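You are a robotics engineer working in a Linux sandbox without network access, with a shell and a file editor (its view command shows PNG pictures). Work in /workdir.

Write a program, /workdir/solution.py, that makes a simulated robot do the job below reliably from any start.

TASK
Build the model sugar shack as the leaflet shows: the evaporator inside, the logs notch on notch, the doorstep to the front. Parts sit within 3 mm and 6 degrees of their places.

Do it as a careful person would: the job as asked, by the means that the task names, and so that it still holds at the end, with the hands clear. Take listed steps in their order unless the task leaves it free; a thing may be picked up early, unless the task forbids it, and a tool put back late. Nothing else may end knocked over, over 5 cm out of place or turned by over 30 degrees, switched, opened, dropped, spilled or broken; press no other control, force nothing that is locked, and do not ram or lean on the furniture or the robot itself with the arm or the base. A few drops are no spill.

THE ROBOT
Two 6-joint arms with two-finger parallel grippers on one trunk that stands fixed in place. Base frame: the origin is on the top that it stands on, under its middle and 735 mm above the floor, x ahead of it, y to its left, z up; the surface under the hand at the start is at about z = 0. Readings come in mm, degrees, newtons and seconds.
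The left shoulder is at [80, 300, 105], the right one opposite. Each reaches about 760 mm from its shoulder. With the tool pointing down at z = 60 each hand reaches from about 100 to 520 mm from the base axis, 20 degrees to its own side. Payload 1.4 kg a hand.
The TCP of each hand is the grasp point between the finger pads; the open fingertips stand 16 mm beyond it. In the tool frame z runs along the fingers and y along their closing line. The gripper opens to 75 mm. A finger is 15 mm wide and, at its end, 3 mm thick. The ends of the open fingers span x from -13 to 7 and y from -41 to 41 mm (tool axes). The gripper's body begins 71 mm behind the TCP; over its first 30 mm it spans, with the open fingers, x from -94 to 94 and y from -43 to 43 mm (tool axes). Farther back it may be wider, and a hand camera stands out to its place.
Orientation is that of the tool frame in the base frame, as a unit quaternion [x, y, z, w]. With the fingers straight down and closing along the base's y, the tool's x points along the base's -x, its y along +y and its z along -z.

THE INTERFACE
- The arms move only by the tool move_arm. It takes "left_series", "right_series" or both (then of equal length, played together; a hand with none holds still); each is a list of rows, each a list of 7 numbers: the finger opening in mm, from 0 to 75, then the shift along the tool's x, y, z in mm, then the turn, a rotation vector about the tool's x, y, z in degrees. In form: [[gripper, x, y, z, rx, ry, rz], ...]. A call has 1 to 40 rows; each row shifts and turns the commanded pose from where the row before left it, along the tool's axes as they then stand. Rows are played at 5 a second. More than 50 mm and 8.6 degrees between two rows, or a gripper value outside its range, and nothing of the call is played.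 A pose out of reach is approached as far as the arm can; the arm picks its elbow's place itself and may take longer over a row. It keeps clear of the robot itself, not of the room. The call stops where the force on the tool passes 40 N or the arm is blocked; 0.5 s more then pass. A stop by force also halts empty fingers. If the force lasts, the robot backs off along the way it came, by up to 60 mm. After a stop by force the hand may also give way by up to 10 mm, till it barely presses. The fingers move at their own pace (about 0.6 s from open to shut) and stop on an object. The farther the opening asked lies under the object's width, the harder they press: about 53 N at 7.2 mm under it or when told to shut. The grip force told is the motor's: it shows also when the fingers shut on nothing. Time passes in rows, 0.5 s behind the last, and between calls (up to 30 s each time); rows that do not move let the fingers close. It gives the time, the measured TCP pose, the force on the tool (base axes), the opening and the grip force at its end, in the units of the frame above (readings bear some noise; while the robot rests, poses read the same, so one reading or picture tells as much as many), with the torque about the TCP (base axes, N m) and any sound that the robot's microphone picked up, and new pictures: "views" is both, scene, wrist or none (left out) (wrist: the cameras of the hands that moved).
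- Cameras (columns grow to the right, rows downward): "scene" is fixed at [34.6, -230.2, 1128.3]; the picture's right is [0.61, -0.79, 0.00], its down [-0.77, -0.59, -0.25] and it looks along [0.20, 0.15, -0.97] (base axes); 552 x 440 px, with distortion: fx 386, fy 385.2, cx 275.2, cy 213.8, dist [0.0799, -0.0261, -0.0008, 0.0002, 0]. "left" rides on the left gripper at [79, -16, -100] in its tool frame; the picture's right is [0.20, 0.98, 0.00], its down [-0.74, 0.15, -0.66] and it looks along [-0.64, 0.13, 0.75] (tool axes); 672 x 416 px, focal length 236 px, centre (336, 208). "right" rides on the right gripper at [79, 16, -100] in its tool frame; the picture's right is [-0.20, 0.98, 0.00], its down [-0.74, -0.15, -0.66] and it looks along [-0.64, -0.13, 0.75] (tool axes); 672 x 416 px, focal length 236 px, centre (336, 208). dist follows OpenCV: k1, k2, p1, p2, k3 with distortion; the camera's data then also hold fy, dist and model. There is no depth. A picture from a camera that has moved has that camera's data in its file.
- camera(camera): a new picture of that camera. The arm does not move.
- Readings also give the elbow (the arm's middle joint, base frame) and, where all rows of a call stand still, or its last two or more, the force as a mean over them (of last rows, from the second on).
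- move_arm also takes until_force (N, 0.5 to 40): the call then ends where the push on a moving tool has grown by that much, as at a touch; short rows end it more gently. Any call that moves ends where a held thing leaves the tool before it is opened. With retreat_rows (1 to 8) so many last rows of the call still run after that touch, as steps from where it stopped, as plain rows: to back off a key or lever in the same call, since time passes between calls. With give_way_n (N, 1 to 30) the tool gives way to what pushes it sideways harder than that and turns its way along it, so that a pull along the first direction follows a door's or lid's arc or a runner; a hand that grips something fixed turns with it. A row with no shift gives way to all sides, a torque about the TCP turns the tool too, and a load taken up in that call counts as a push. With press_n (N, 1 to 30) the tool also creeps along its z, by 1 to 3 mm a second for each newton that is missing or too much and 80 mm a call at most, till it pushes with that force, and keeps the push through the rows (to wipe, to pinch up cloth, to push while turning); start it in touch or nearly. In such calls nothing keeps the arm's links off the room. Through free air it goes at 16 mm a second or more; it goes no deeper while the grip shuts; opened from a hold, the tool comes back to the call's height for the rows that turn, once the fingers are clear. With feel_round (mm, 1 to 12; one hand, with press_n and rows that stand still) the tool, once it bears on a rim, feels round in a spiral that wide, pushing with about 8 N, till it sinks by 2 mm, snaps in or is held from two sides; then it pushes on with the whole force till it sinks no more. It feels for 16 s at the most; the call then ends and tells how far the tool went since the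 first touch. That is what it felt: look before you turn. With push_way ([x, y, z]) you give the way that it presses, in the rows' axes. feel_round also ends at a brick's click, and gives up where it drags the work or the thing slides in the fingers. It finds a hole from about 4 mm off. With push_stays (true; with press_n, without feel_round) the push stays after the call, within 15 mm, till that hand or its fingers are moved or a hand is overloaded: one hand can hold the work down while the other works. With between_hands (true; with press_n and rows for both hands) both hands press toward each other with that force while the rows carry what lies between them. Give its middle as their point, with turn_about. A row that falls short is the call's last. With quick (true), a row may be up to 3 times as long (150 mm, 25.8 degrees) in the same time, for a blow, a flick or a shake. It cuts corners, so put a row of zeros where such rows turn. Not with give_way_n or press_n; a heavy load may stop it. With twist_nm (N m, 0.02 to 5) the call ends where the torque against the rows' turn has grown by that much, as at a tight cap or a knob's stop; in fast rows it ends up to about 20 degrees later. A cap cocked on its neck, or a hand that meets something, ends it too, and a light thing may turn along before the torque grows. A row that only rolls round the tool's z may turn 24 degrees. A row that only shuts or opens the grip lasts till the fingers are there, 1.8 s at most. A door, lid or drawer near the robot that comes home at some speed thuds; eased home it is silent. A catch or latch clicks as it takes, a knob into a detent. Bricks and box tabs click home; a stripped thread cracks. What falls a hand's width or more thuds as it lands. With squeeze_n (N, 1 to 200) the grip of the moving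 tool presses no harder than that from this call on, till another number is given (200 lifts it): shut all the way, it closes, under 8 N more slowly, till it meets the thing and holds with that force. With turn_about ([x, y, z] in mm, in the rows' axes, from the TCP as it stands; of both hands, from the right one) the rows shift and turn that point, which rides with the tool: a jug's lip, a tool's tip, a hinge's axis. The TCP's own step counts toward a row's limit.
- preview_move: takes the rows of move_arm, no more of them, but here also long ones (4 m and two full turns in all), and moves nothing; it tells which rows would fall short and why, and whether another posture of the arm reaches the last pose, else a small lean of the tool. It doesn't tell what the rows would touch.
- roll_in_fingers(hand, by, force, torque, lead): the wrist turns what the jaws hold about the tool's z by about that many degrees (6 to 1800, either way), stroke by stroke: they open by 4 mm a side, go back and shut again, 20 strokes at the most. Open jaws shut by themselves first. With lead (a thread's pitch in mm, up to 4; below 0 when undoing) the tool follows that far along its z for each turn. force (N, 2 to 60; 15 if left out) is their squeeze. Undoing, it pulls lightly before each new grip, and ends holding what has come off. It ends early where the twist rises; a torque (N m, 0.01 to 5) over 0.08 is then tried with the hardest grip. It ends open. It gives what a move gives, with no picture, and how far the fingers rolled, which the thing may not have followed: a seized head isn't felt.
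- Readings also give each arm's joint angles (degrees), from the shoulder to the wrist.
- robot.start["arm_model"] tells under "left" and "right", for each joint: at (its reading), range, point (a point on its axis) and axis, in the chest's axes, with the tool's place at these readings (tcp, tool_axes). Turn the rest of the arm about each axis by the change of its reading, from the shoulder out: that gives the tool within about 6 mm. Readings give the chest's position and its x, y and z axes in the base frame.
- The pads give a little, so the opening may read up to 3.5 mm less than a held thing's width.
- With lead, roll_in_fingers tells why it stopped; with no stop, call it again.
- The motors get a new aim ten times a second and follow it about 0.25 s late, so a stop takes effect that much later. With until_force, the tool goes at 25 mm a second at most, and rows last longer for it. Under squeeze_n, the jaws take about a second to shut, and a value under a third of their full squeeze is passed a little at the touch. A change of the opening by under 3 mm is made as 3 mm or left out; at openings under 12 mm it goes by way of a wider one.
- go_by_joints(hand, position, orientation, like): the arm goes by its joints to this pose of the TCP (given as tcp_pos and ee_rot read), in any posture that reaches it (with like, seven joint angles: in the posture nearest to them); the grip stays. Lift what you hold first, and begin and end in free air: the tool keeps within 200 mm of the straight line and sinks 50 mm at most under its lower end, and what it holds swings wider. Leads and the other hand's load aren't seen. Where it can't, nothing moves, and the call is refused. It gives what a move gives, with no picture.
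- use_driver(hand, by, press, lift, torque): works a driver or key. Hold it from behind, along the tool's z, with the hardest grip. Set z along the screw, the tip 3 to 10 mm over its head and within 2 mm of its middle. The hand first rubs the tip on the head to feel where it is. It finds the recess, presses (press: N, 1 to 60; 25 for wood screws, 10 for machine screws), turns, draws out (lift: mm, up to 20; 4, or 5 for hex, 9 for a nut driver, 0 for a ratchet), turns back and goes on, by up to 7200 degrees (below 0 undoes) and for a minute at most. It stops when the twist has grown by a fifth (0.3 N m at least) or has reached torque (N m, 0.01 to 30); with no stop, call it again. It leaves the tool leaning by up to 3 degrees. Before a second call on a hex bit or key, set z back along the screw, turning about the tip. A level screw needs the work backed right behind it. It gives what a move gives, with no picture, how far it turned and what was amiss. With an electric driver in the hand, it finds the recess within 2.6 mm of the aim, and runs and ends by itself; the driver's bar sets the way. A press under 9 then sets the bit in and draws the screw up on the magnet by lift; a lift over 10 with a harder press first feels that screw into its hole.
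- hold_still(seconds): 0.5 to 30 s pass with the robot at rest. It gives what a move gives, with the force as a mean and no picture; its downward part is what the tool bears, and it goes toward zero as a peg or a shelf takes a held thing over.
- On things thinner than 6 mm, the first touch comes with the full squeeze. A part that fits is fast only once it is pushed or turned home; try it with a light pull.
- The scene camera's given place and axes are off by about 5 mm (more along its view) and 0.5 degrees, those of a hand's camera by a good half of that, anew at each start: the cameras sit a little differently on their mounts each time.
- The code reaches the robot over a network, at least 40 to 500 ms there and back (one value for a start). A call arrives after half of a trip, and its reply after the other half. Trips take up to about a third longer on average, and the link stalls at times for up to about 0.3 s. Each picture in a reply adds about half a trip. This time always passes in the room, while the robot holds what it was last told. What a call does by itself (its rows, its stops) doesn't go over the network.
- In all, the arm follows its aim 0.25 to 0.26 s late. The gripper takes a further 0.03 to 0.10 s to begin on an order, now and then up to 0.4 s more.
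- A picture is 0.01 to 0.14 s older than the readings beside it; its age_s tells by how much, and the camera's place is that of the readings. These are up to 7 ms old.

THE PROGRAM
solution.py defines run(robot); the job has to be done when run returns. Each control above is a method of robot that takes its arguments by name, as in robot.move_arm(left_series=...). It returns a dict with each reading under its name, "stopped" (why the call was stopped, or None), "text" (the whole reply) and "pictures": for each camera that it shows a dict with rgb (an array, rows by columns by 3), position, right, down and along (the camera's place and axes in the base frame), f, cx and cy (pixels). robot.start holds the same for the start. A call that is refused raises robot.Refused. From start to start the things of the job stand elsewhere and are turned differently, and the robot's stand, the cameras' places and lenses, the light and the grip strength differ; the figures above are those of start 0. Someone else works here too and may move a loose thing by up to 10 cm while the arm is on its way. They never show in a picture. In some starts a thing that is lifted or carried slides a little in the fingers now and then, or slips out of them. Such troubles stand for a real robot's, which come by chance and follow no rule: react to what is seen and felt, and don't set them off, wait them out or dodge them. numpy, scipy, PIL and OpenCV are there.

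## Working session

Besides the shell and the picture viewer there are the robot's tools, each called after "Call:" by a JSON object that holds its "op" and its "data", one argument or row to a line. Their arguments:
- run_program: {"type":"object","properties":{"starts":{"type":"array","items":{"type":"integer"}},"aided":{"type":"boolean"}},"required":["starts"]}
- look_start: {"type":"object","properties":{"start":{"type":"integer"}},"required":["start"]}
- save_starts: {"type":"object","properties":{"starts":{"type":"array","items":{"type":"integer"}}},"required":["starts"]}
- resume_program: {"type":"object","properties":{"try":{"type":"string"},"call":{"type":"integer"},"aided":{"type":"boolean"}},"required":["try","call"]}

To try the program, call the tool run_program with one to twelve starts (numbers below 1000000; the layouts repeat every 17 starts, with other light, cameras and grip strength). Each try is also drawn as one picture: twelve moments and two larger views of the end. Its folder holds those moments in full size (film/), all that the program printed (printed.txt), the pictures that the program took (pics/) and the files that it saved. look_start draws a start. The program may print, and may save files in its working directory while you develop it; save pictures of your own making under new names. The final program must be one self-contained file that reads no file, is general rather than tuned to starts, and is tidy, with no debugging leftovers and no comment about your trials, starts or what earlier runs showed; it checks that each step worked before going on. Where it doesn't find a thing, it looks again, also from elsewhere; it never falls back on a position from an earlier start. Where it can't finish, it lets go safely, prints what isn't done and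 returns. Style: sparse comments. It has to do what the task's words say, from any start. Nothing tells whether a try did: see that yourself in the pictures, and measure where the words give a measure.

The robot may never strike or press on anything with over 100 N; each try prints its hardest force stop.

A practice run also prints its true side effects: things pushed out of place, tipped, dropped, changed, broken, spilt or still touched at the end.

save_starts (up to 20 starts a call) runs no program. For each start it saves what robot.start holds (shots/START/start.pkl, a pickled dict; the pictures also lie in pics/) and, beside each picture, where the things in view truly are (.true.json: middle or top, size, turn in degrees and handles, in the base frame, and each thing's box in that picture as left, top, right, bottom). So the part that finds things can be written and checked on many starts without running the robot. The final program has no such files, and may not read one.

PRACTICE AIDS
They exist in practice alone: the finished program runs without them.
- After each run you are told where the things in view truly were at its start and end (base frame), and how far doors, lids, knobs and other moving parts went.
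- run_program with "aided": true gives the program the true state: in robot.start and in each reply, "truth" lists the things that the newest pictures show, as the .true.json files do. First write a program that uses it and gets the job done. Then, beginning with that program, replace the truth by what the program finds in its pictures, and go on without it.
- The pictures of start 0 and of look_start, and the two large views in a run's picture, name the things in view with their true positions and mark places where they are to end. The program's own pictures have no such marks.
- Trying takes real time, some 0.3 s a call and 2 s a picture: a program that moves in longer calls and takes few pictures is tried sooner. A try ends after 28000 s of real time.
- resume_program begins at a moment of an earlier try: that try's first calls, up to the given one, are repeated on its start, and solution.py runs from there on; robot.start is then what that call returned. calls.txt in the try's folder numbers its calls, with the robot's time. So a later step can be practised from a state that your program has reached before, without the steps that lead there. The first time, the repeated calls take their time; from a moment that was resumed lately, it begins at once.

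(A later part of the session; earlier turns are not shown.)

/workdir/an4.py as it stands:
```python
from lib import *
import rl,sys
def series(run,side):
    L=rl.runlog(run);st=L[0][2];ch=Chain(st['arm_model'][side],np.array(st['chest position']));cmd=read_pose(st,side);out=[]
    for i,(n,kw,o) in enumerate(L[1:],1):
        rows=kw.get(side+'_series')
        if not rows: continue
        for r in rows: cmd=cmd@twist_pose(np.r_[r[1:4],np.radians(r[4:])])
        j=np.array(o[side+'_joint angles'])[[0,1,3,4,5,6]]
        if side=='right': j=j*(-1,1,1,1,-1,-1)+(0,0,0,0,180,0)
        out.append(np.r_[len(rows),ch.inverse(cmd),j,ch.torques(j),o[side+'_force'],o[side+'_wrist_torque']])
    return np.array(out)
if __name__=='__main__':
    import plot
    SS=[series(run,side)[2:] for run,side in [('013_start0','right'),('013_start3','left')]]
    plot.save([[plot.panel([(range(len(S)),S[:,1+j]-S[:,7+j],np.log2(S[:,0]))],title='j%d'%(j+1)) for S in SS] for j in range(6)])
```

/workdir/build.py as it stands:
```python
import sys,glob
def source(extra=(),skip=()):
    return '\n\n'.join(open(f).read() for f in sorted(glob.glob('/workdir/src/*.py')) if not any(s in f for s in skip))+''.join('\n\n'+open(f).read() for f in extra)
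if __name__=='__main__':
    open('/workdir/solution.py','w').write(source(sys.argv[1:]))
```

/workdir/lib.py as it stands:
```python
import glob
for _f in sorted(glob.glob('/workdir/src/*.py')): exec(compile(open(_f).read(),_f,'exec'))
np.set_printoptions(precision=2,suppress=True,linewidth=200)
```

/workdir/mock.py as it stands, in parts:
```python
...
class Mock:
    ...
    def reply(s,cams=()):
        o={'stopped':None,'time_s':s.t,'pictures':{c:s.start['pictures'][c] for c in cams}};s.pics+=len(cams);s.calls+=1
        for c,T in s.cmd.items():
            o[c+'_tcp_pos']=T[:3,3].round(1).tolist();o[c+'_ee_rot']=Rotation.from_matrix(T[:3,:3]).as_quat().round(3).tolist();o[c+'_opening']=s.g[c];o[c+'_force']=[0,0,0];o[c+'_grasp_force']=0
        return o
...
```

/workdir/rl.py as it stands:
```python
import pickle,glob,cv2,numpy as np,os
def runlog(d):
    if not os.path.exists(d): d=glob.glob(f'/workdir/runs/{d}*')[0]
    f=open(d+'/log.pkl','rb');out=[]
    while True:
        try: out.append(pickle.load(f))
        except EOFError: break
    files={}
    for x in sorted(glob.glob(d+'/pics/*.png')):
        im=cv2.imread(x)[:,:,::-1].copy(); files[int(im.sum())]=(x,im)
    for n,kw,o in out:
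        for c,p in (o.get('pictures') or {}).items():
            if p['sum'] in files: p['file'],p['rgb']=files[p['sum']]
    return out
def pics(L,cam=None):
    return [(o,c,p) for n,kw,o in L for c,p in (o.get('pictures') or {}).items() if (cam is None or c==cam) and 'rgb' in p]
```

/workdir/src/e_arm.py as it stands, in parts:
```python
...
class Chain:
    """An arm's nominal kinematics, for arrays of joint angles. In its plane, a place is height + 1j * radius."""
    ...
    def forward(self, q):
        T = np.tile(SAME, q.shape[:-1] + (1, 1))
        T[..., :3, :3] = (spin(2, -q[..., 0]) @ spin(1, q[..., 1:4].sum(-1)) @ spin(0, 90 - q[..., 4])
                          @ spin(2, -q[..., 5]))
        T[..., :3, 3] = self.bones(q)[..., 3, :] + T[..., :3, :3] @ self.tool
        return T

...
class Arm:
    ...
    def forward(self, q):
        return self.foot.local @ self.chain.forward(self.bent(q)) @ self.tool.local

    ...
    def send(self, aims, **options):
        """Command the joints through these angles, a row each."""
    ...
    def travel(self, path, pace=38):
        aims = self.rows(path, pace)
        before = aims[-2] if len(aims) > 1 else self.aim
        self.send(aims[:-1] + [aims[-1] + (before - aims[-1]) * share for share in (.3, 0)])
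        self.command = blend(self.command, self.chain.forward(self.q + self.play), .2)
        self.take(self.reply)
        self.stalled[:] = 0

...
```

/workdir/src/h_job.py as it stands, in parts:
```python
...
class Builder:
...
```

View /tmp/a.png

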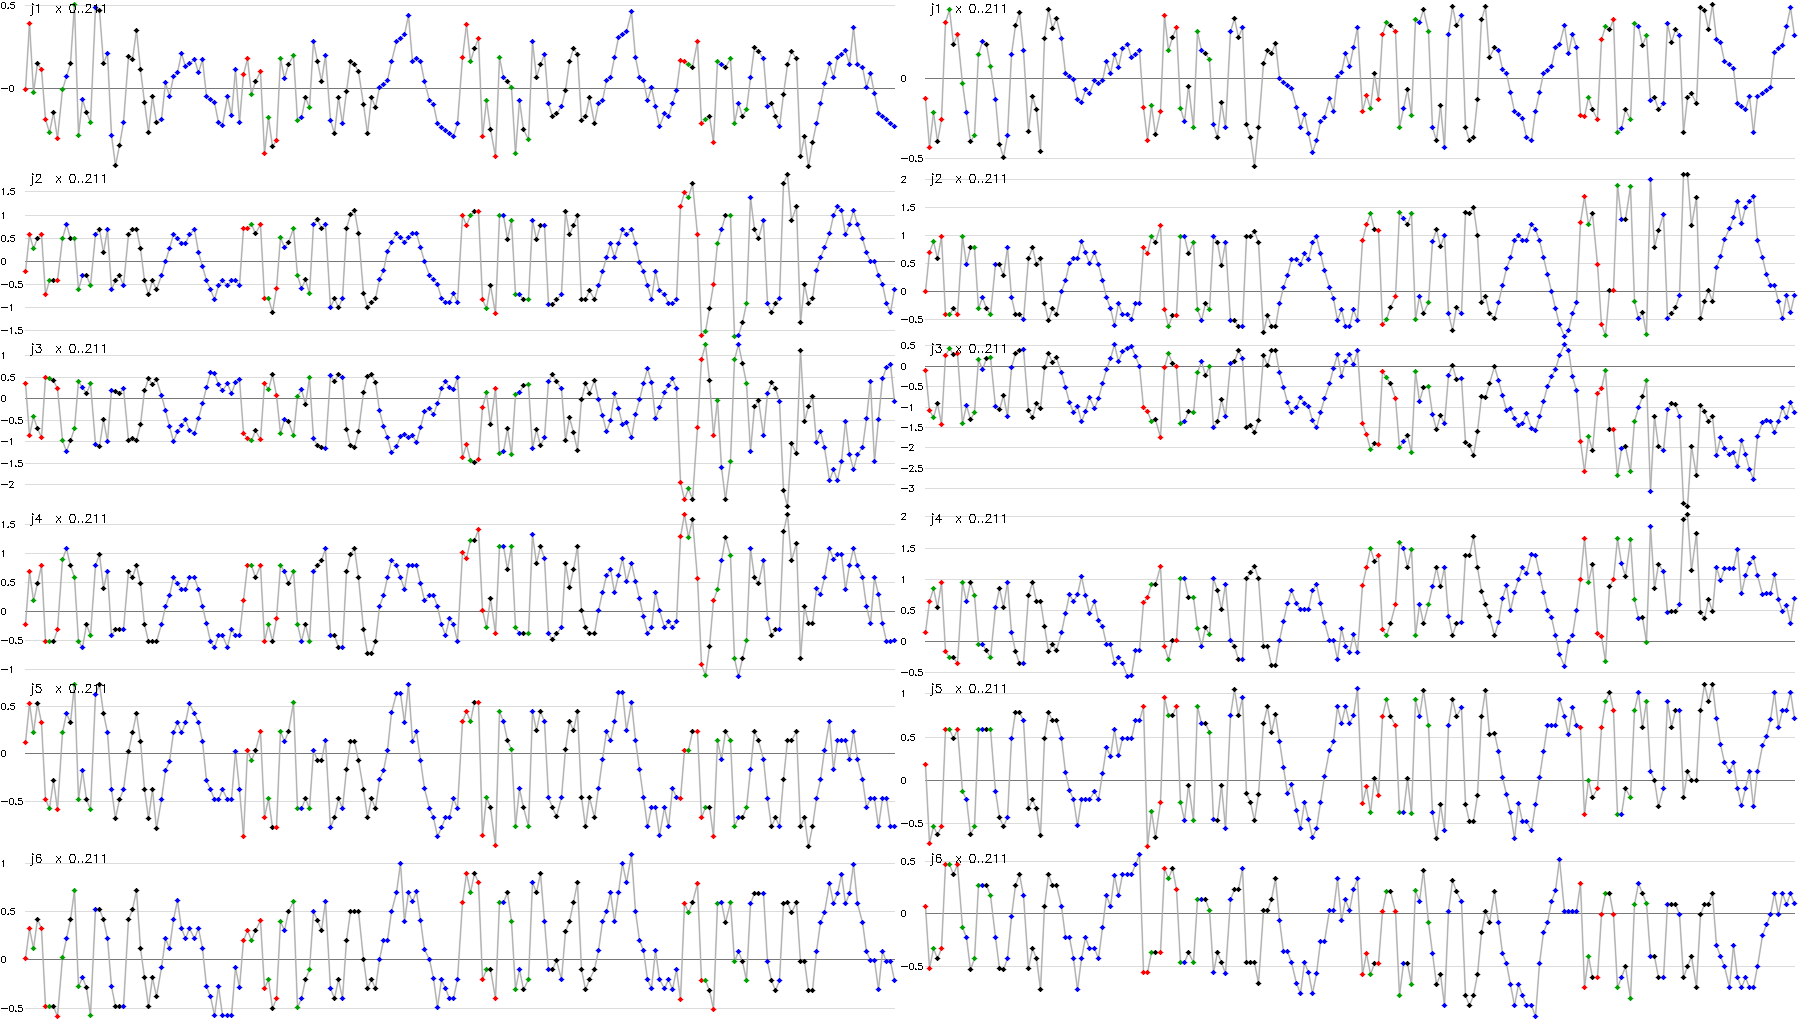

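```bash
cd /workdir && python3 - <<'E'
from an4 import *
S=series('013_start0','right')[2:]
for i in list(range(86,106))+list(range(159,212)):
    s,p=S[i],S[i-1];print(i,int(s[0]),'da',s[1:7]-p[1:7],'dq',s[7:13]-p[7:13],'lag',s[1:7]-s[7:13],'F',s[19:22])
print(S[[20,70,120,180],13:19])
E
```

```text
86 2 da [ 0.12  0.3  -0.36  0.3   0.3   0.3 ] dq [ 0.  -0.1  0.3 -0.3  0.   0. ] lag [ 0.   -0.4  -0.27  0.08 -0.27 -0.  ] F [ 0.9 -2.   2. ]
87 2 da [ 0.12  0.3  -0.36  0.3   0.3   0.3 ] dq [0.1 0.1 0.  0.1 0.2 0.1] lag [ 0.02 -0.2  -0.63  0.28 -0.17  0.2 ] F [-0.9  0.5 -0.7]
88 2 da [ 0.12  0.3  -0.36  0.3   0.3   0.3 ] dq [ 0.1 -0.1 -0.1  0.   0.1  0.3] lag [ 0.04  0.2  -0.89  0.58  0.03  0.2 ] F [-1.4  2.1 -1.4]
89 2 da [ 0.12  0.3  -0.36  0.3   0.3   0.3 ] dq [ 0.   0.1  0.   0.  -0.1  0. ] lag [ 0.16  0.4  -1.25  0.88  0.43  0.5 ] F [-1.9  1.5 -2.5]
90 2 da [ 0.12  0.3  -0.36  0.3   0.3   0.3 ] dq [ 0.   0.1 -0.5  0.4  0.1  0.1] lag [ 0.28  0.6  -1.11  0.78  0.63  0.7 ] F [-3.7  1.  -3.9]
91 2 da [ 0.12  0.3  -0.36  0.3   0.3   0.3 ] dq [ 0.1  0.4 -0.6  0.5  0.3  0. ] lag [ 0.3   0.5  -0.88  0.58  0.63  1.  ] F [-3.2  2.5 -4.1]
92 2 da [ 0.12  0.3  -0.36  0.3   0.3   0.3 ] dq [ 0.1  0.4 -0.4  0.5  0.6  0.9] lag [ 0.32  0.4  -0.84  0.38  0.33  0.4 ] F [-5.3  3.2 -5.6]
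93 2 da [ 0.12  0.3  -0.36  0.3   0.3   0.3 ] dq [ 0.   0.2 -0.3 -0.1 -0.1  0. ] lag [ 0.44  0.5  -0.9   0.78  0.73  0.7 ] F [-3.1  2.1 -2.3]
94 2 da [ 0.12  0.3  -0.36  0.3   0.3   0.3 ] dq [ 0.4  0.2 -0.4  0.3  0.9  0.4] lag [ 0.16  0.6  -0.86  0.78  0.13  0.6 ] F [-0.1  2.   0.1]
95 2 da [ 0.12  0.3  -0.36  0.3   0.3   0.3 ] dq [ 0.1  0.3 -0.2  0.3  0.2  0.2] lag [ 0.18  0.6  -1.02  0.78  0.23  0.7 ] F [-3.1  2.2 -3.3]
96 2 da [-0.12 -0.3   0.36 -0.3  -0.3  -0.3 ] dq [-0.1  0.   0.   0.   0.   0. ] lag [ 0.16  0.3  -0.66  0.48 -0.07  0.4 ] F [-1.9  0.9 -1.5]
97 2 da [-0.12 -0.3   0.36 -0.3  -0.3  -0.3 ] dq [0. 0. 0. 0. 0. 0.] lag [ 0.04  0.   -0.3   0.18 -0.37  0.1 ] F [ 0.2  1.5 -0.3]
98 2 da [-0.12 -0.3   0.36 -0.3  -0.3  -0.3 ] dq [ 0.   0.   0.3 -0.4 -0.1 -0.2] lag [-0.08 -0.3  -0.24  0.28 -0.57  0.  ] F [ 3.6 -0.8  2.4]
99 2 da [-0.12 -0.3   0.36 -0.3  -0.3  -0.3 ] dq [-0.1 -0.2  0.5 -0.3 -0.2 -0.1] lag [-0.1  -0.4  -0.38  0.28 -0.67 -0.2 ] F [-2.7  0.5 -1.8]
100 2 da [-0.12 -0.3   0.36 -0.3  -0.3  -0.3 ] dq [ 0.  -0.2  0.1 -0.1 -0.1  0. ] lag [-0.22 -0.5  -0.11  0.08 -0.87 -0.5 ] F [ 3.3 -1.8  2.7]
101 2 da [-0.12 -0.3   0.36 -0.3  -0.3  -0.3 ] dq [-0.1  0.   0.   0.  -0.4 -0.6] lag [-0.24 -0.8   0.25 -0.22 -0.77 -0.2 ] F [ 2.8 -1.5  2.4]
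102 2 da [-0.12 -0.3   0.36 -0.3  -0.3  -0.3 ] dq [-0.1 -0.2  0.2 -0.1 -0.4 -0.2] lag [-0.26 -0.9   0.41 -0.42 -0.67 -0.3 ] F [ 2.8 -1.8  1.6]
103 2 da [-0.12 -0.3   0.36 -0.3  -0.3  -0.3 ] dq [-0.1 -0.3  0.5 -0.6 -0.3 -0.2] lag [-0.28 -0.9   0.27 -0.12 -0.67 -0.4 ] F [ 3.9 -3.   2. ]
104 2 da [-0.12 -0.3   0.36 -0.3  -0.3  -0.3 ] dq [-0.1 -0.5  0.4 -0.2 -0.5 -0.3] lag [-0.3  -0.7   0.23 -0.22 -0.47 -0.4 ] F [ 6.  -3.9  3.9]
105 2 da [-0.12 -0.3   0.36 -0.3  -0.3  -0.3 ] dq [-0.2 -0.1  0.1  0.  -0.2 -0.5] lag [-0.22 -0.9   0.49 -0.52 -0.57 -0.2 ] F [-0.7 -1.4 -0.1]
159 12 da [ 14.98  17.01 -21.98   6.07 -30.   -78.01] dq [ 14.8  15.  -19.8   4.6 -30.  -77.7] lag [ 0.17  1.19 -1.95  1.29 -0.47 -0.41] F [-1.8  2.7 -3.1]
160 8 da [ 1.8   2.99 -3.58  2.99  3.    3.  ] dq [ 1.8  2.7 -3.2  2.6  2.5  2. ] lag [ 0.16  1.49 -2.33  1.68  0.03  0.59] F [-3.1  5.8 -3.3]
161 4 da [ 0.18  0.3  -0.36  0.3   0.3   0.3 ] dq [ 0.2  0.4 -0.6  0.7  0.3  0.4] lag [ 0.14  1.38 -2.09  1.28  0.04  0.49] F [ 1.4 -0.2  0.9]
162 1 da [ 0.18  0.3  -0.36  0.3   0.3   0.3 ] dq [ 0.2  0.  -0.1  0.   0.1  0.2] lag [ 0.12  1.68 -2.35  1.57  0.24  0.59] F [ 1.4 -0.4  2.8]
163 8 da [ 0.36  0.6  -0.71  0.6   0.6   0.6 ] dq [ 0.2  1.7 -2.4  1.6  0.6  0.4] lag [ 0.28  0.58 -0.66  0.57  0.24  0.79] F [-1.8  4.9 -3.7]
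164 8 da [-1.8  -2.99  3.58 -2.99 -3.   -3.  ] dq [-1.3 -0.8  2.  -1.5 -2.1 -2. ] lag [-0.21 -1.61  0.91 -0.91 -0.67 -0.21] F [-2.3  1.7 -2.5]
165 4 da [-0.18 -0.3   0.36 -0.3  -0.3  -0.3 ] dq [-0.2 -0.4  0.  -0.1 -0.4 -0.3] lag [-0.19 -1.51  1.27 -1.11 -0.57 -0.21] F [ 4.3 -5.5  3.9]
166 1 da [-0.18 -0.3   0.36 -0.3  -0.3  -0.3 ] dq [-0.2 -0.8  1.2 -0.8 -0.3 -0.2] lag [-0.17 -1.01  0.43 -0.61 -0.57 -0.31] F [ 4.  -6.2  4.4]
167 8 da [-0.36 -0.6   0.72 -0.6  -0.6  -0.6 ] dq [-0.2 -1.1  2.  -1.4 -0.3 -0.4] lag [-0.33 -0.51 -0.85  0.19 -0.87 -0.51] F [ 0.  -1.3  0.5]
168 4 da [ 1.8   2.99 -3.58  2.99  3.    3.  ] dq [ 1.3  2.1 -4.4  2.8  2.   1.9] lag [ 0.16  0.39 -0.03  0.38  0.13  0.59] F [ 4.9 -4.8  5.4]
169 2 da [ 0.18  0.3  -0.36  0.3   0.3   0.3 ] dq [ 0.2  0.   1.2 -0.2  0.5  0.3] lag [ 0.14  0.68 -1.59  0.88 -0.06  0.59] F [-0.1  1.1 -1.4]
170 1 da [ 0.18  0.3  -0.36  0.3   0.3   0.3 ] dq [ 0.2  0.   0.4 -0.1  0.   0.5] lag [ 0.12  0.98 -2.35  1.27  0.24  0.39] F [-4.3  8.  -7. ]
171 4 da [ 0.36  0.6  -0.71  0.6   0.6   0.6 ] dq [ 0.3  0.6 -1.6  0.9  0.7  0.4] lag [ 0.18  0.98 -1.46  0.97  0.14  0.59] F [-4.1  6.7 -4.4]
172 4 da [-1.8  -2.99  3.58 -2.99 -3.   -3.  ] dq [-1.4 -0.4  1.2 -1.2 -2.1 -2.4] lag [-0.21 -1.61  0.91 -0.81 -0.77 -0.01] F [ 4.7 -7.5  3.1]
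173 2 da [-0.18 -0.3   0.36 -0.3  -0.3  -0.3 ] dq [-0.3 -0.3  0.   0.  -0.4 -0.4] lag [-0.09 -1.61  1.27 -1.11 -0.67  0.09] F [ 0.6 -1.7 -0.7]
174 1 da [-0.18 -0.3   0.36 -0.3  -0.3  -0.3 ] dq [-0.1 -0.6  0.8 -0.6 -0.3 -0.2] lag [-0.17 -1.31  0.83 -0.81 -0.67 -0.01] F [ 2.5 -4.5  3. ]
175 4 da [-0.36 -0.6   0.72 -0.6  -0.6  -0.6 ] dq [-0.4 -1.   1.2 -0.9 -0.7 -0.4] lag [-0.13 -0.91  0.35 -0.51 -0.57 -0.21] F [ 3.7 -5.   4.8]
176 2 da [ 1.8   2.99 -3.58  2.99  3.    3.  ] dq [ 1.6  0.7 -2.   1.4  2.6  2.2] lag [ 0.06  1.39 -1.23  1.08 -0.17  0.59] F [-0.8  2.5 -1.2]
177 1 da [ 0.18  0.3  -0.36  0.3   0.3   0.3 ] dq [ 0.   1.  -1.4  0.8 -0.1  0.2] lag [ 0.24  0.68 -0.19  0.58  0.24  0.69] F [-2.9  4.4 -3.1]
178 1 da [ 0.18  0.3  -0.36  0.3   0.3   0.3 ] dq [ 0.2  0.5 -0.5  0.4  0.4  0.3] lag [ 0.22  0.48 -0.05  0.47  0.14  0.69] F [0.4 0.6 0.1]
179 2 da [ 0.36  0.6  -0.71  0.6   0.6   0.6 ] dq [0.4 0.2 0.1 0.2 0.8 0.6] lag [ 0.18  0.88 -0.86  0.87 -0.06  0.69] F [-1.1  2.1 -0.8]
180 2 da [-1.8  -2.99  3.58 -2.99 -3.   -3.  ] dq [-1.5 -1.2  2.6 -2.  -2.6 -2.3] lag [-0.11 -0.91  0.11 -0.11 -0.47 -0.01] F [ 6.7 -9.5  6.7]
181 1 da [-0.18 -0.3   0.36 -0.3  -0.3  -0.3 ] dq [-0.2 -0.1  0.1  0.   0.  -0.1] lag [-0.09 -1.11  0.37 -0.41 -0.77 -0.21] F [ 2.1 -4.1  2.1]
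182 1 da [-0.18 -0.3   0.36 -0.3  -0.3  -0.3 ] dq [-0.1 -0.5  0.5 -0.4 -0.4 -0.2] lag [-0.17 -0.91  0.23 -0.31 -0.67 -0.31] F [ 3.2 -5.2  3.4]
183 2 da [-0.36 -0.6   0.72 -0.6  -0.6  -0.6 ] dq [-0.3 -0.7  1.  -0.6 -0.5 -0.7] lag [-0.23 -0.81 -0.05 -0.31 -0.77 -0.21] F [ 2.3 -4.   2. ]
184 1 da [ 1.8   2.99 -3.58  2.99  3.    3.  ] dq [ 1.6  0.5 -1.5  1.3  2.5  2.2] lag [-0.04  1.69 -2.13  1.38 -0.27  0.59] F [1.  0.4 0.3]
185 1 da [ 0.18  0.3  -0.36  0.3   0.3   0.3 ] dq [ 0.   0.1  0.   0.  -0.1  0.3] lag [ 0.14  1.88 -2.49  1.68  0.14  0.59] F [-1.6  4.1 -2.2]
186 1 da [ 0.18  0.3  -0.36  0.3   0.3   0.3 ] dq [ 0.1  1.3 -1.8  1.1  0.3  0.4] lag [ 0.22  0.88 -1.05  0.87  0.14  0.49] F [-6.7 10.  -7.3]
187 1 da [ 0.36  0.6  -0.71  0.6   0.6   0.6 ] dq [ 0.4  0.3 -0.5  0.3  0.5  0.5] lag [ 0.18  1.18 -1.26  1.17  0.24  0.59] F [-0.8  1.1  0.4]
188 1 da [-1.8  -2.99  3.58 -2.99 -3.   -3.  ] dq [-1.2 -0.5  1.2 -1.  -2.  -2.4] lag [-0.41 -1.31  1.11 -0.81 -0.77 -0.01] F [ 2.3 -4.2  2.9]
189 1 da [-0.18 -0.3   0.36 -0.3  -0.3  -0.3 ] dq [-0.3 -1.1  2.  -1.2 -0.4 -0.3] lag [-0.29 -0.51 -0.53  0.09 -0.67 -0.01] F [ 4.3 -6.4  4.2]
190 1 da [-0.18 -0.3   0.36 -0.3  -0.3  -0.3 ] dq [0.  0.1 0.  0.  0.  0. ] lag [-0.47 -0.91 -0.17 -0.21 -0.97 -0.31] F [-3.2  3.2 -4. ]
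191 1 da [-0.36 -0.6   0.72 -0.6  -0.6  -0.6 ] dq [-0.5 -0.7  0.5 -0.6 -0.8 -0.6] lag [-0.33 -0.81  0.05 -0.21 -0.77 -0.31] F [ 4.4 -8.3  6.1]
192 2 da [ 0.12  0.3  -0.36  0.3   0.3   0.3 ] dq [ 0.  -0.3  0.7 -0.3  0.  -0.1] lag [-0.21 -0.21 -1.01  0.39 -0.47  0.09] F [ 5.1 -7.7  4.6]
193 2 da [ 0.12  0.3  -0.36  0.3   0.3   0.3 ] dq [ 0.   0.  -0.6  0.4  0.1  0. ] lag [-0.09  0.09 -0.77  0.29 -0.27  0.39] F [-2.5  3.5 -3.5]
194 2 da [ 0.12  0.3  -0.36  0.3   0.3   0.3 ] dq [0.  0.1 0.  0.  0.  0.2] lag [ 0.03  0.29 -1.13  0.59  0.03  0.49] F [-3.9  5.7 -4.3]
195 2 da [ 0.12  0.3  -0.36  0.3   0.3   0.3 ] dq [ 0.   0.   0.4 -0.2  0.   0. ] lag [ 0.15  0.59 -1.89  1.09  0.33  0.79] F [-0.5  0.5  1.6]
196 2 da [ 0.12  0.3  -0.36  0.3   0.3   0.3 ] dq [ 0.2 -0.1 -0.6  0.5  0.8  0.5] lag [ 0.07  0.99 -1.65  0.89 -0.17  0.59] F [ 2.7 -2.9  1.6]
197 2 da [ 0.12  0.3  -0.36  0.3   0.3   0.3 ] dq [ 0.   0.1 -0.1  0.2  0.   0.2] lag [ 0.19  1.19 -1.91  0.99  0.13  0.69] F [-2.9  5.7 -3.9]
198 2 da [ 0.12  0.3  -0.36  0.3   0.3   0.3 ] dq [ 0.1  0.4 -0.8  0.3  0.3  0.1] lag [ 0.21  1.09 -1.47  0.98  0.13  0.89] F [-3.6  5.7 -3.3]
199 2 da [ 0.12  0.3  -0.36  0.3   0.3   0.3 ] dq [ 0.1  0.8 -1.3  0.9  0.3  0.6] lag [ 0.23  0.59 -0.53  0.38  0.13  0.59] F [ 5.  -6.5  5.7]
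200 2 da [ 0.12  0.3  -0.36  0.3   0.3   0.3 ] dq [ 0.2  0.1  0.4 -0.1  0.5  0.2] lag [ 0.15  0.79 -1.28  0.78 -0.06  0.69] F [-2.3  3.6 -2. ]
201 2 da [ 0.12  0.3  -0.36  0.3   0.3   0.3 ] dq [-0.1  0.   0.   0.   0.   0. ] lag [ 0.37  1.09 -1.64  1.08  0.24  0.99] F [ 1.1 -0.9  2. ]
202 2 da [-0.12 -0.3   0.36 -0.3  -0.3  -0.3 ] dq [0.1 0.  0.  0.  0.  0.1] lag [ 0.15  0.79 -1.28  0.78 -0.06  0.59] F [-2.2  3.4 -2.9]
203 2 da [-0.12 -0.3   0.36 -0.3  -0.3  -0.3 ] dq [-0.1  0.   0.2 -0.1 -0.1 -0.1] lag [ 0.13  0.49 -1.13  0.58 -0.27  0.39] F [ 2.4 -3.   3.2]
204 2 da [-0.12 -0.3   0.36 -0.3  -0.3  -0.3 ] dq [ 0.   0.  -0.3  0.2  0.   0. ] lag [ 0.01  0.19 -0.47  0.08 -0.57  0.09] F [-4.1  4.2 -4.7]
205 2 da [-0.12 -0.3   0.36 -0.3  -0.3  -0.3 ] dq [-0.2 -0.1 -0.5  0.  -0.4 -0.2] lag [ 0.09 -0.01  0.39 -0.21 -0.47 -0.01] F [ 0.9 -2.4  1.5]
206 2 da [-0.12 -0.3   0.36 -0.3  -0.3  -0.3 ] dq [ 0.  -0.3  2.2 -1.1 -0.3 -0.3] lag [-0.03 -0.01 -1.45  0.59 -0.47 -0.01] F [ 6.2 -9.1  6. ]
207 2 da [-0.12 -0.3   0.36 -0.3  -0.3  -0.3 ] dq [ 0.   0.  -0.6  0.   0.   0. ] lag [-0.15 -0.31 -0.49  0.29 -0.77 -0.31] F [-4.2  3.8 -3.2]
208 2 da [-0.12 -0.3   0.36 -0.3  -0.3  -0.3 ] dq [-0.1 -0.1 -0.6  0.2 -0.6 -0.7] lag [-0.17 -0.51  0.47 -0.21 -0.47  0.09] F [ 5.9 -9.1  5.9]
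209 2 da [-0.12 -0.3   0.36 -0.3  -0.3  -0.3 ] dq [-0.1  0.1  0.1  0.  -0.3 -0.2] lag [-0.19 -0.91  0.73 -0.51 -0.47 -0.01] F [ 0.7 -1.6  0. ]
210 2 da [-0.12 -0.3   0.36 -0.3  -0.3  -0.3 ] dq [-0.1 -0.1  0.3 -0.3  0.  -0.3] lag [-0.21 -1.11  0.79 -0.51 -0.77 -0.01] F [ 3.  -5.6  4.1]
211 2 da [-0.12 -0.3   0.36 -0.3  -0.3  -0.3 ] dq [-0.1 -0.8  1.2 -0.3 -0.3 -0.1] lag [-0.23 -0.61 -0.05 -0.51 -0.77 -0.21] F [ 4.1 -5.9  4.1]
[[ 0.    4.29  6.06  0.66 -0.03  0.  ]
 [ 0.    7.21  6.08  0.67  0.12  0.  ]
 [ 0.    8.81  5.79  0.67 -0.15  0.  ]
 [ 0.   10.98  5.57  0.65  0.06  0.  ]]
```

```bash
cd /workdir && cat > an5.py <<'E'
from an4 import *
def torq(run,side):
    S=series(run,side)[2:];st=rl.runlog(run)[0][2];ch=Chain(st['arm_model'][side],np.array(st['chest position']));out=[]
    for s in S:
        q=s[7:13];T=ch.forward(q);J=[]
        for k in range(6):
            U=ch.forward(q+np.eye(6)[k]*.01);J.append(np.r_[(U[:3,3]-T[:3,3])/1000,Rotation.from_matrix(U[:3,:3]@T[:3,:3].T).as_rotvec()]/np.radians(.01))
        out.append(np.array(J)@s[19:25])
    return S,np.array(out),ch
if __name__=='__main__':
    S,t,ch=torq('013_start0','right')
    for i in list(range(86,106))+list(range(184,212)):
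        s,p=S[i],S[i-1];E=ch.forward(s[7:13]);A=ch.forward(s[1:7])
        print(i,int(s[0]),'dq',s[7:13]-p[7:13],'lag',s[1:7]-s[7:13],'tau',t[i],'xyz',A[:3,3]-E[:3,3])
E
python3 an5.py
```

```text
86 2 dq [ 0.  -0.1  0.3 -0.3  0.   0. ] lag [ 0.   -0.4  -0.27  0.08 -0.27 -0.  ] tau [ 0.3  -0.42 -0.83 -0.45 -0.21  0.15] xyz [-0.73 -0.44  4.02]
87 2 dq [0.1 0.1 0.  0.1 0.2 0.1] lag [ 0.02 -0.2  -0.63  0.28 -0.17  0.2 ] tau [ 0.04  0.08  0.33  0.22  0.05 -0.01] xyz [-0.15 -0.77  4.53]
88 2 dq [ 0.1 -0.1 -0.1  0.   0.1  0.3] lag [ 0.04  0.2  -0.89  0.58  0.03  0.2 ] tau [-0.16  0.25  0.81  0.59  0.11 -0.14] xyz [ 0.37 -0.6   3.01]
89 2 dq [ 0.   0.1  0.   0.  -0.1  0. ] lag [ 0.16  0.4  -1.25  0.88  0.43  0.5 ] tau [ 0.09  0.61  1.17  0.69  0.11 -0.12] xyz [ 0.71 -0.68  3.11]
90 2 dq [ 0.   0.1 -0.5  0.4  0.1  0.1] lag [ 0.28  0.6  -1.11  0.78  0.63  0.7 ] tau [ 0.63  0.92  1.78  1.04 -0.06 -0.08] xyz [ 0.82 -1.15  1.12]
91 2 dq [ 0.1  0.4 -0.6  0.5  0.3  0. ] lag [ 0.3   0.5  -0.88  0.58  0.63  1.  ] tau [ 0.12  0.9   1.84  1.07  0.17 -0.18] xyz [ 0.59 -1.4   0.74]
92 2 dq [ 0.1  0.4 -0.4  0.5  0.6  0.9] lag [ 0.32  0.4  -0.84  0.38  0.33  0.4 ] tau [ 0.51  1.14  2.59  1.59  0.07 -0.29] xyz [ 0.51 -1.96  1.45]
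93 2 dq [ 0.   0.2 -0.3 -0.1 -0.1  0. ] lag [ 0.44  0.5  -0.9   0.78  0.73  0.7 ] tau [ 0.18  0.35  1.25  0.92  0.03 -0.11] xyz [-0.37 -1.32  0.4 ]
94 2 dq [ 0.4  0.2 -0.4  0.3  0.9  0.4] lag [ 0.16  0.6  -0.86  0.78  0.13  0.6 ] tau [-0.46 -0.14  0.15  0.25  0.14 -0.11] xyz [-0.2  -1.15  0.18]
95 2 dq [ 0.1  0.3 -0.2  0.3  0.2  0.2] lag [ 0.18  0.6  -1.02  0.78  0.23  0.7 ] tau [ 0.21  0.7   1.58  1.    0.05 -0.16] xyz [ 0.26 -1.33  0.96]
96 2 dq [-0.1  0.   0.   0.   0.   0. ] lag [ 0.16  0.3  -0.66  0.48 -0.07  0.4 ] tau [ 0.21  0.32  0.81  0.57 -0.02 -0.03] xyz [-0.46 -1.46  1.37]
97 2 dq [0. 0. 0. 0. 0. 0.] lag [ 0.04  0.   -0.3   0.18 -0.37  0.1 ] tau [-0.45  0.06  0.21  0.17  0.24 -0.09] xyz [-0.75 -1.1   1.77]
98 2 dq [ 0.   0.   0.3 -0.4 -0.1 -0.2] lag [-0.08 -0.3  -0.24  0.28 -0.57  0.  ] tau [-0.69 -0.47 -1.31 -0.93  0.18  0.05] xyz [-1.52 -0.31  3.3 ]
99 2 dq [-0.1 -0.2  0.5 -0.3 -0.2 -0.1] lag [-0.1  -0.4  -0.38  0.28 -0.67 -0.2 ] tau [ 0.48  0.3   0.92  0.63 -0.09 -0.02] xyz [-1.38 -0.4   4.7 ]
100 2 dq [ 0.  -0.2  0.1 -0.1 -0.1  0. ] lag [-0.22 -0.5  -0.11  0.08 -0.87 -0.5 ] tau [-0.32 -0.5  -1.4  -0.95 -0.01  0.11] xyz [-1.3   0.05  4.22]
101 2 dq [-0.1  0.   0.   0.  -0.4 -0.6] lag [-0.24 -0.8   0.25 -0.22 -0.77 -0.2 ] tau [-0.31 -0.46 -1.22 -0.81  0.04  0.1 ] xyz [-1.43  0.34  4.39]
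102 2 dq [-0.1 -0.2  0.2 -0.1 -0.4 -0.2] lag [-0.26 -0.9   0.41 -0.42 -0.67 -0.3 ] tau [-0.22 -0.15 -0.97 -0.77  0.04  0.1 ] xyz [-1.03  0.64  4.21]
103 2 dq [-0.1 -0.3  0.5 -0.6 -0.3 -0.2] lag [-0.28 -0.9   0.27 -0.12 -0.67 -0.4 ] tau [-0.18 -0.08 -1.3  -1.09 -0.01  0.19] xyz [-1.59  1.19  4.58]
104 2 dq [-0.1 -0.5  0.4 -0.2 -0.5 -0.3] lag [-0.3  -0.7   0.23 -0.22 -0.47 -0.4 ] tau [-0.48 -0.47 -2.24 -1.7   0.03  0.26] xyz [-0.42  1.26  3.51]
105 2 dq [-0.2 -0.1  0.1  0.  -0.2 -0.5] lag [-0.22 -0.9   0.49 -0.52 -0.57 -0.2 ] tau [ 0.48  0.18  0.16  0.13 -0.18  0.16] xyz [-0.94  0.51  3.79]
184 1 dq [ 1.6  0.5 -1.5  1.3  2.5  2.2] lag [-0.04  1.69 -2.13  1.38 -0.27  0.59] tau [-0.45 -0.07 -0.07 -0.03  0.1  -0.05] xyz [-0.07 -1.44 -4.24]
185 1 dq [ 0.   0.1  0.   0.  -0.1  0.3] lag [ 0.14  1.88 -2.49  1.68  0.14  0.59] tau [-0.45  0.54  1.11  1.14  0.2   0.06] xyz [-0.43 -1.44 -4.32]
186 1 dq [ 0.1  1.3 -1.8  1.1  0.3  0.4] lag [ 0.22  0.88 -1.05  0.87  0.14  0.49] tau [ 0.04  2.01  3.34  3.22 -0.09  0.3 ] xyz [-1.61 -0.73 -2.78]
187 1 dq [ 0.4  0.3 -0.5  0.3  0.5  0.5] lag [ 0.18  1.18 -1.26  1.17  0.24  0.59] tau [ 0.07 -0.36 -0.01  0.25 -0.08  0.01] xyz [-1.34 -0.09 -4.4 ]
188 1 dq [-1.2 -0.5  1.2 -1.  -2.  -2.4] lag [-0.41 -1.31  1.11 -0.81 -0.77 -0.01] tau [ 0.16 -0.79 -1.32 -1.26 -0.   -0.08] xyz [0.33 1.58 5.63]
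189 1 dq [-0.3 -1.1  2.  -1.2 -0.4 -0.3] lag [-0.29 -0.51 -0.53  0.09 -0.67 -0.01] tau [-0.01 -1.08 -2.06 -2.03  0.06 -0.19] xyz [0.27 0.41 6.61]
190 1 dq [0.  0.1 0.  0.  0.  0. ] lag [-0.47 -0.91 -0.17 -0.21 -0.97 -0.31] tau [ 0.31  1.34  1.65  1.28 -0.1   0.23] xyz [0.88 0.89 8.34]
191 1 dq [-0.5 -0.7  0.5 -0.6 -0.8 -0.6] lag [-0.33 -0.81  0.05 -0.21 -0.77 -0.31] tau [ 0.48 -1.74 -2.79 -2.53 -0.13 -0.2 ] xyz [0.23 0.82 6.46]
192 2 dq [ 0.  -0.3  0.7 -0.3  0.  -0.1] lag [-0.21 -0.21 -1.01  0.39 -0.47  0.09] tau [ 0.1  -1.16 -2.43 -2.48 -0.01 -0.28] xyz [0.27 0.17 6.39]
193 2 dq [ 0.   0.  -0.6  0.4  0.1  0. ] lag [-0.09  0.09 -0.77  0.29 -0.27  0.39] tau [ 0.02  1.12  1.51  1.24 -0.01  0.14] xyz [-0.03 -0.4   2.84]
194 2 dq [0.  0.1 0.  0.  0.  0.2] lag [ 0.03  0.29 -1.13  0.59  0.03  0.49] tau [ 0.    1.15  1.97  1.83 -0.02  0.17] xyz [-0.28 -0.33  2.72]
195 2 dq [ 0.   0.   0.4 -0.2  0.   0. ] lag [ 0.15  0.59 -1.89  1.09  0.33  0.79] tau [ 0.06 -0.73 -0.33  0.11 -0.04  0.03] xyz [-0.59 -0.38  3.61]
196 2 dq [ 0.2 -0.1 -0.6  0.5  0.8  0.5] lag [ 0.07  0.99 -1.65  0.89 -0.17  0.59] tau [-0.17 -0.25 -0.85 -0.96  0.07 -0.21] xyz [-0.52 -1.69 -0.54]
197 2 dq [ 0.   0.1 -0.1  0.2  0.   0.2] lag [ 0.19  1.19 -1.91  0.99  0.13  0.69] tau [-0.36  1.1   1.86  1.76  0.15  0.1 ] xyz [-0.43 -2.11 -0.92]
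198 2 dq [ 0.1  0.4 -0.8  0.3  0.3  0.1] lag [ 0.21  1.09 -1.47  0.98  0.13  0.89] tau [-0.1   0.75  1.67  1.76  0.01  0.15] xyz [-1.32 -1.32 -2.45]
199 2 dq [ 0.1  0.8 -1.3  0.9  0.3  0.6] lag [ 0.23  0.59 -0.53  0.38  0.13  0.59] tau [-0.12 -1.69 -2.52 -2.27  0.07 -0.32] xyz [-1.38 -1.2  -2.53]
200 2 dq [ 0.2  0.1  0.4 -0.1  0.5  0.2] lag [ 0.15  0.79 -1.28  0.78 -0.06  0.69] tau [-0.02  0.43  1.01  1.08 -0.01  0.06] xyz [-1.29 -1.31 -0.76]
201 2 dq [-0.1  0.   0.   0.   0.   0. ] lag [ 0.37  1.09 -1.64  1.08  0.24  0.99] tau [-0.13 -0.74 -0.71 -0.43  0.05 -0.1 ] xyz [-2.29 -1.81 -1.68]
202 2 dq [0.1 0.  0.  0.  0.  0.1] lag [ 0.15  0.79 -1.28  0.78 -0.06  0.59] tau [-0.02  0.84  1.24  1.09 -0.03  0.08] xyz [-1.22 -1.32 -0.75]
203 2 dq [-0.1  0.   0.2 -0.1 -0.1 -0.1] lag [ 0.13  0.49 -1.13  0.58 -0.27  0.39] tau [-0.1  -1.04 -1.34 -1.09  0.03 -0.13] xyz [-1.41 -1.57  1.07]
204 2 dq [ 0.   0.  -0.3  0.2  0.   0. ] lag [ 0.01  0.19 -0.47  0.08 -0.57  0.09] tau [ 0.48  1.57  2.05  1.71 -0.23  0.21] xyz [-0.97 -1.72  0.71]
205 2 dq [-0.2 -0.1 -0.5  0.  -0.4 -0.2] lag [ 0.09 -0.01  0.39 -0.21 -0.47 -0.01] tau [ 0.23 -0.38 -0.66 -0.64 -0.07  0.01] xyz [-1.64 -1.28 -1.7 ]
206 2 dq [ 0.  -0.3  2.2 -1.1 -0.3 -0.3] lag [-0.03 -0.01 -1.45  0.59 -0.47 -0.01] tau [-0.01 -1.55 -2.94 -2.88  0.07 -0.27] xyz [-0.62 -1.03  6.75]
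207 2 dq [ 0.   0.  -0.6  0.   0.   0. ] lag [-0.15 -0.31 -0.49  0.29 -0.77 -0.31] tau [ 0.57  0.89  1.56  1.5  -0.18  0.23] xyz [-1.    0.02  4.59]
208 2 dq [-0.1 -0.1 -0.6  0.2 -0.6 -0.7] lag [-0.17 -0.51  0.47 -0.21 -0.47  0.09] tau [ 0.2  -1.47 -2.84 -2.86 -0.   -0.36] xyz [-0.57  0.82  1.83]
209 2 dq [-0.1  0.1  0.1  0.  -0.3 -0.2] lag [-0.19 -0.91  0.73 -0.51 -0.47 -0.01] tau [ 0.13  0.18 -0.18 -0.39 -0.02 -0.02] xyz [-0.36  0.9   4.07]
210 2 dq [-0.1 -0.1  0.3 -0.3  0.  -0.3] lag [-0.21 -1.11  0.79 -0.51 -0.77 -0.01] tau [ 0.31 -1.2  -1.9  -1.75 -0.08 -0.14] xyz [-1.23  0.89  5.33]
211 2 dq [-0.1 -0.8  1.2 -0.3 -0.3 -0.1] lag [-0.23 -0.61 -0.05 -0.51 -0.77 -0.21] tau [-0.04 -1.07 -1.98 -1.92  0.03 -0.17] xyz [ 0.49 -1.1   5.78]
```

```bash
cd /workdir && cat > x_id2.py <<'E'
def run(robot):
    import sys,pickle;sys.path.insert(0,'/workdir')
    np.set_printoptions(precision=2,suppress=True,linewidth=200)
    F=open('trace.txt','w')
    B=Builder(robot);arm=B.arms[0];J=lambda o:np.array(o['left_joint angles'])[[0,1,3,4,5,6]]
    arm.travel([arm.q-(0,20,0,0,0,0)])
    q0=np.array([-55.,35,40,78,100,40]);arm.travel([q0]);last=[J(arm.reply),arm.reply['time_s']]
    def show(tag,o,a):
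        j=J(o);print(tag,'dt%.1f'%(o['time_s']-last[1]),'dq',j-last[0],'lag',a-j,arm.chain.forward(a)[:3,3]-o['left_tcp_pos'],file=F,flush=True);last[:]=j,o['time_s']
    for e in (.002,.02):
        for k in range(8):
            a=q0+e*(k%2);arm.send([a]);show('tiny%g'%e,arm.reply,a)
    a=q0
    for k in range(16):
        a=a+np.array([0,.3,-.36,.3,0,0])*(1 if k<8 else -1);arm.send([a]);show('row',arm.reply,a)
    for k in range(8):
        a=a+np.array([.2,0,0,0,0,0]);arm.send([a]);show('j1',arm.reply,a)
    for k in range(30):
        a=a+np.array([.12,.3,-.36,.3,.3,.3])*(1 if k<10 or k>=20 else -1);T=arm.chain.forward(a)
        try: o=robot.go_by_joints(hand='left',position=T[:3,3].tolist(),orientation=Rotation.from_matrix(T[:3,:3]).as_quat().tolist(),like=[*a[:2],0,*a[2:]])
        except robot.Refused as e: print(e,file=F);continue
        show('gbj',o,a)
    print(o['text'],file=F)
E
python3 build.py x_id2.py
```

```text
(no output)
```

Call:
{"op": "run_program", "data": {
  "starts": [0]
}}

```text
start 0: the program ran to its end; ended at 63 s after 72 calls; force stops 0; side effects: none; picture: runs/014_start0/film.png
truly, at the start (base frame, mm): model base middle [340.0, 75.0, 15.0], turned -1.0 degrees; short log middle [295.0, 372.0, 9.0], turned -8.0 degrees; short log middle [504.0, 378.0, 9.0], turned 0.0 degrees; long log middle [177.0, 240.0, 9.0], turned -96.0 degrees; long log middle [304.0, 263.0, 9.0], turned 99.0 degrees; short log middle [327.0, 424.0, 9.0], turned 5.0 degrees; short log middle [468.0, 413.0, 9.0], turned 1.0 degrees; long log middle [353.0, 251.0, 9.0], turned -91.0 degrees; long log middle [419.0, 262.0, 9.0], turned -85.0 degrees; short log middle [268.0, 489.0, 9.0], turned 1.0 degrees; short log middle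 [511.0, 493.0, 9.0], turned 8.0 degrees; long log middle [461.0, 248.0, 9.0], turned -90.0 degrees; long log middle [503.0, 225.0, 9.0], turned -90.0 degrees; gable middle [489.0, -298.0, 24.0], turned -165.0 degrees; gable middle [484.0, -405.0, 24.0], turned 77.0 degrees; red roof middle [410.0, -110.0, 33.0], turned -5.0 degrees
truly, at the end (base frame, mm): model base middle [340.0, 75.0, 15.0], turned -1.0 degrees; short log middle [295.0, 372.0, 9.0], turned -8.0 degrees; short log middle [504.0, 378.0, 9.0], turned 0.0 degrees; long log middle [177.0, 240.0, 9.0], turned -96.0 degrees; long log middle [304.0, 263.0, 9.0], turned 99.0 degrees; short log middle [327.0, 424.0, 9.0], turned 5.0 degrees; short log middle [468.0, 413.0, 9.0], turned 1.0 degrees; long log middle [353.0, 251.0, 9.0], turned -91.0 degrees; long log middle [419.0, 262.0, 9.0], turned -85.0 degrees; short log middle [268.0, 489.0, 9.0], turned 1.0 degrees; short log middle [511.0, 493.0, 9.0], turned 8.0 degrees; long log middle [461.0, 248.0, 9.0], turned -90.0 degrees; long log middle [503.0, 225.0, 9.0], turned -90.0 degrees; gable middle [489.0, -298.0, 24.0], turned -165.0 degrees; gable middle [484.0, -405.0, 24.0], turned 77.0 degrees; red roof middle [410.0, -110.0, 33.0], turned -5.0 degrees
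```

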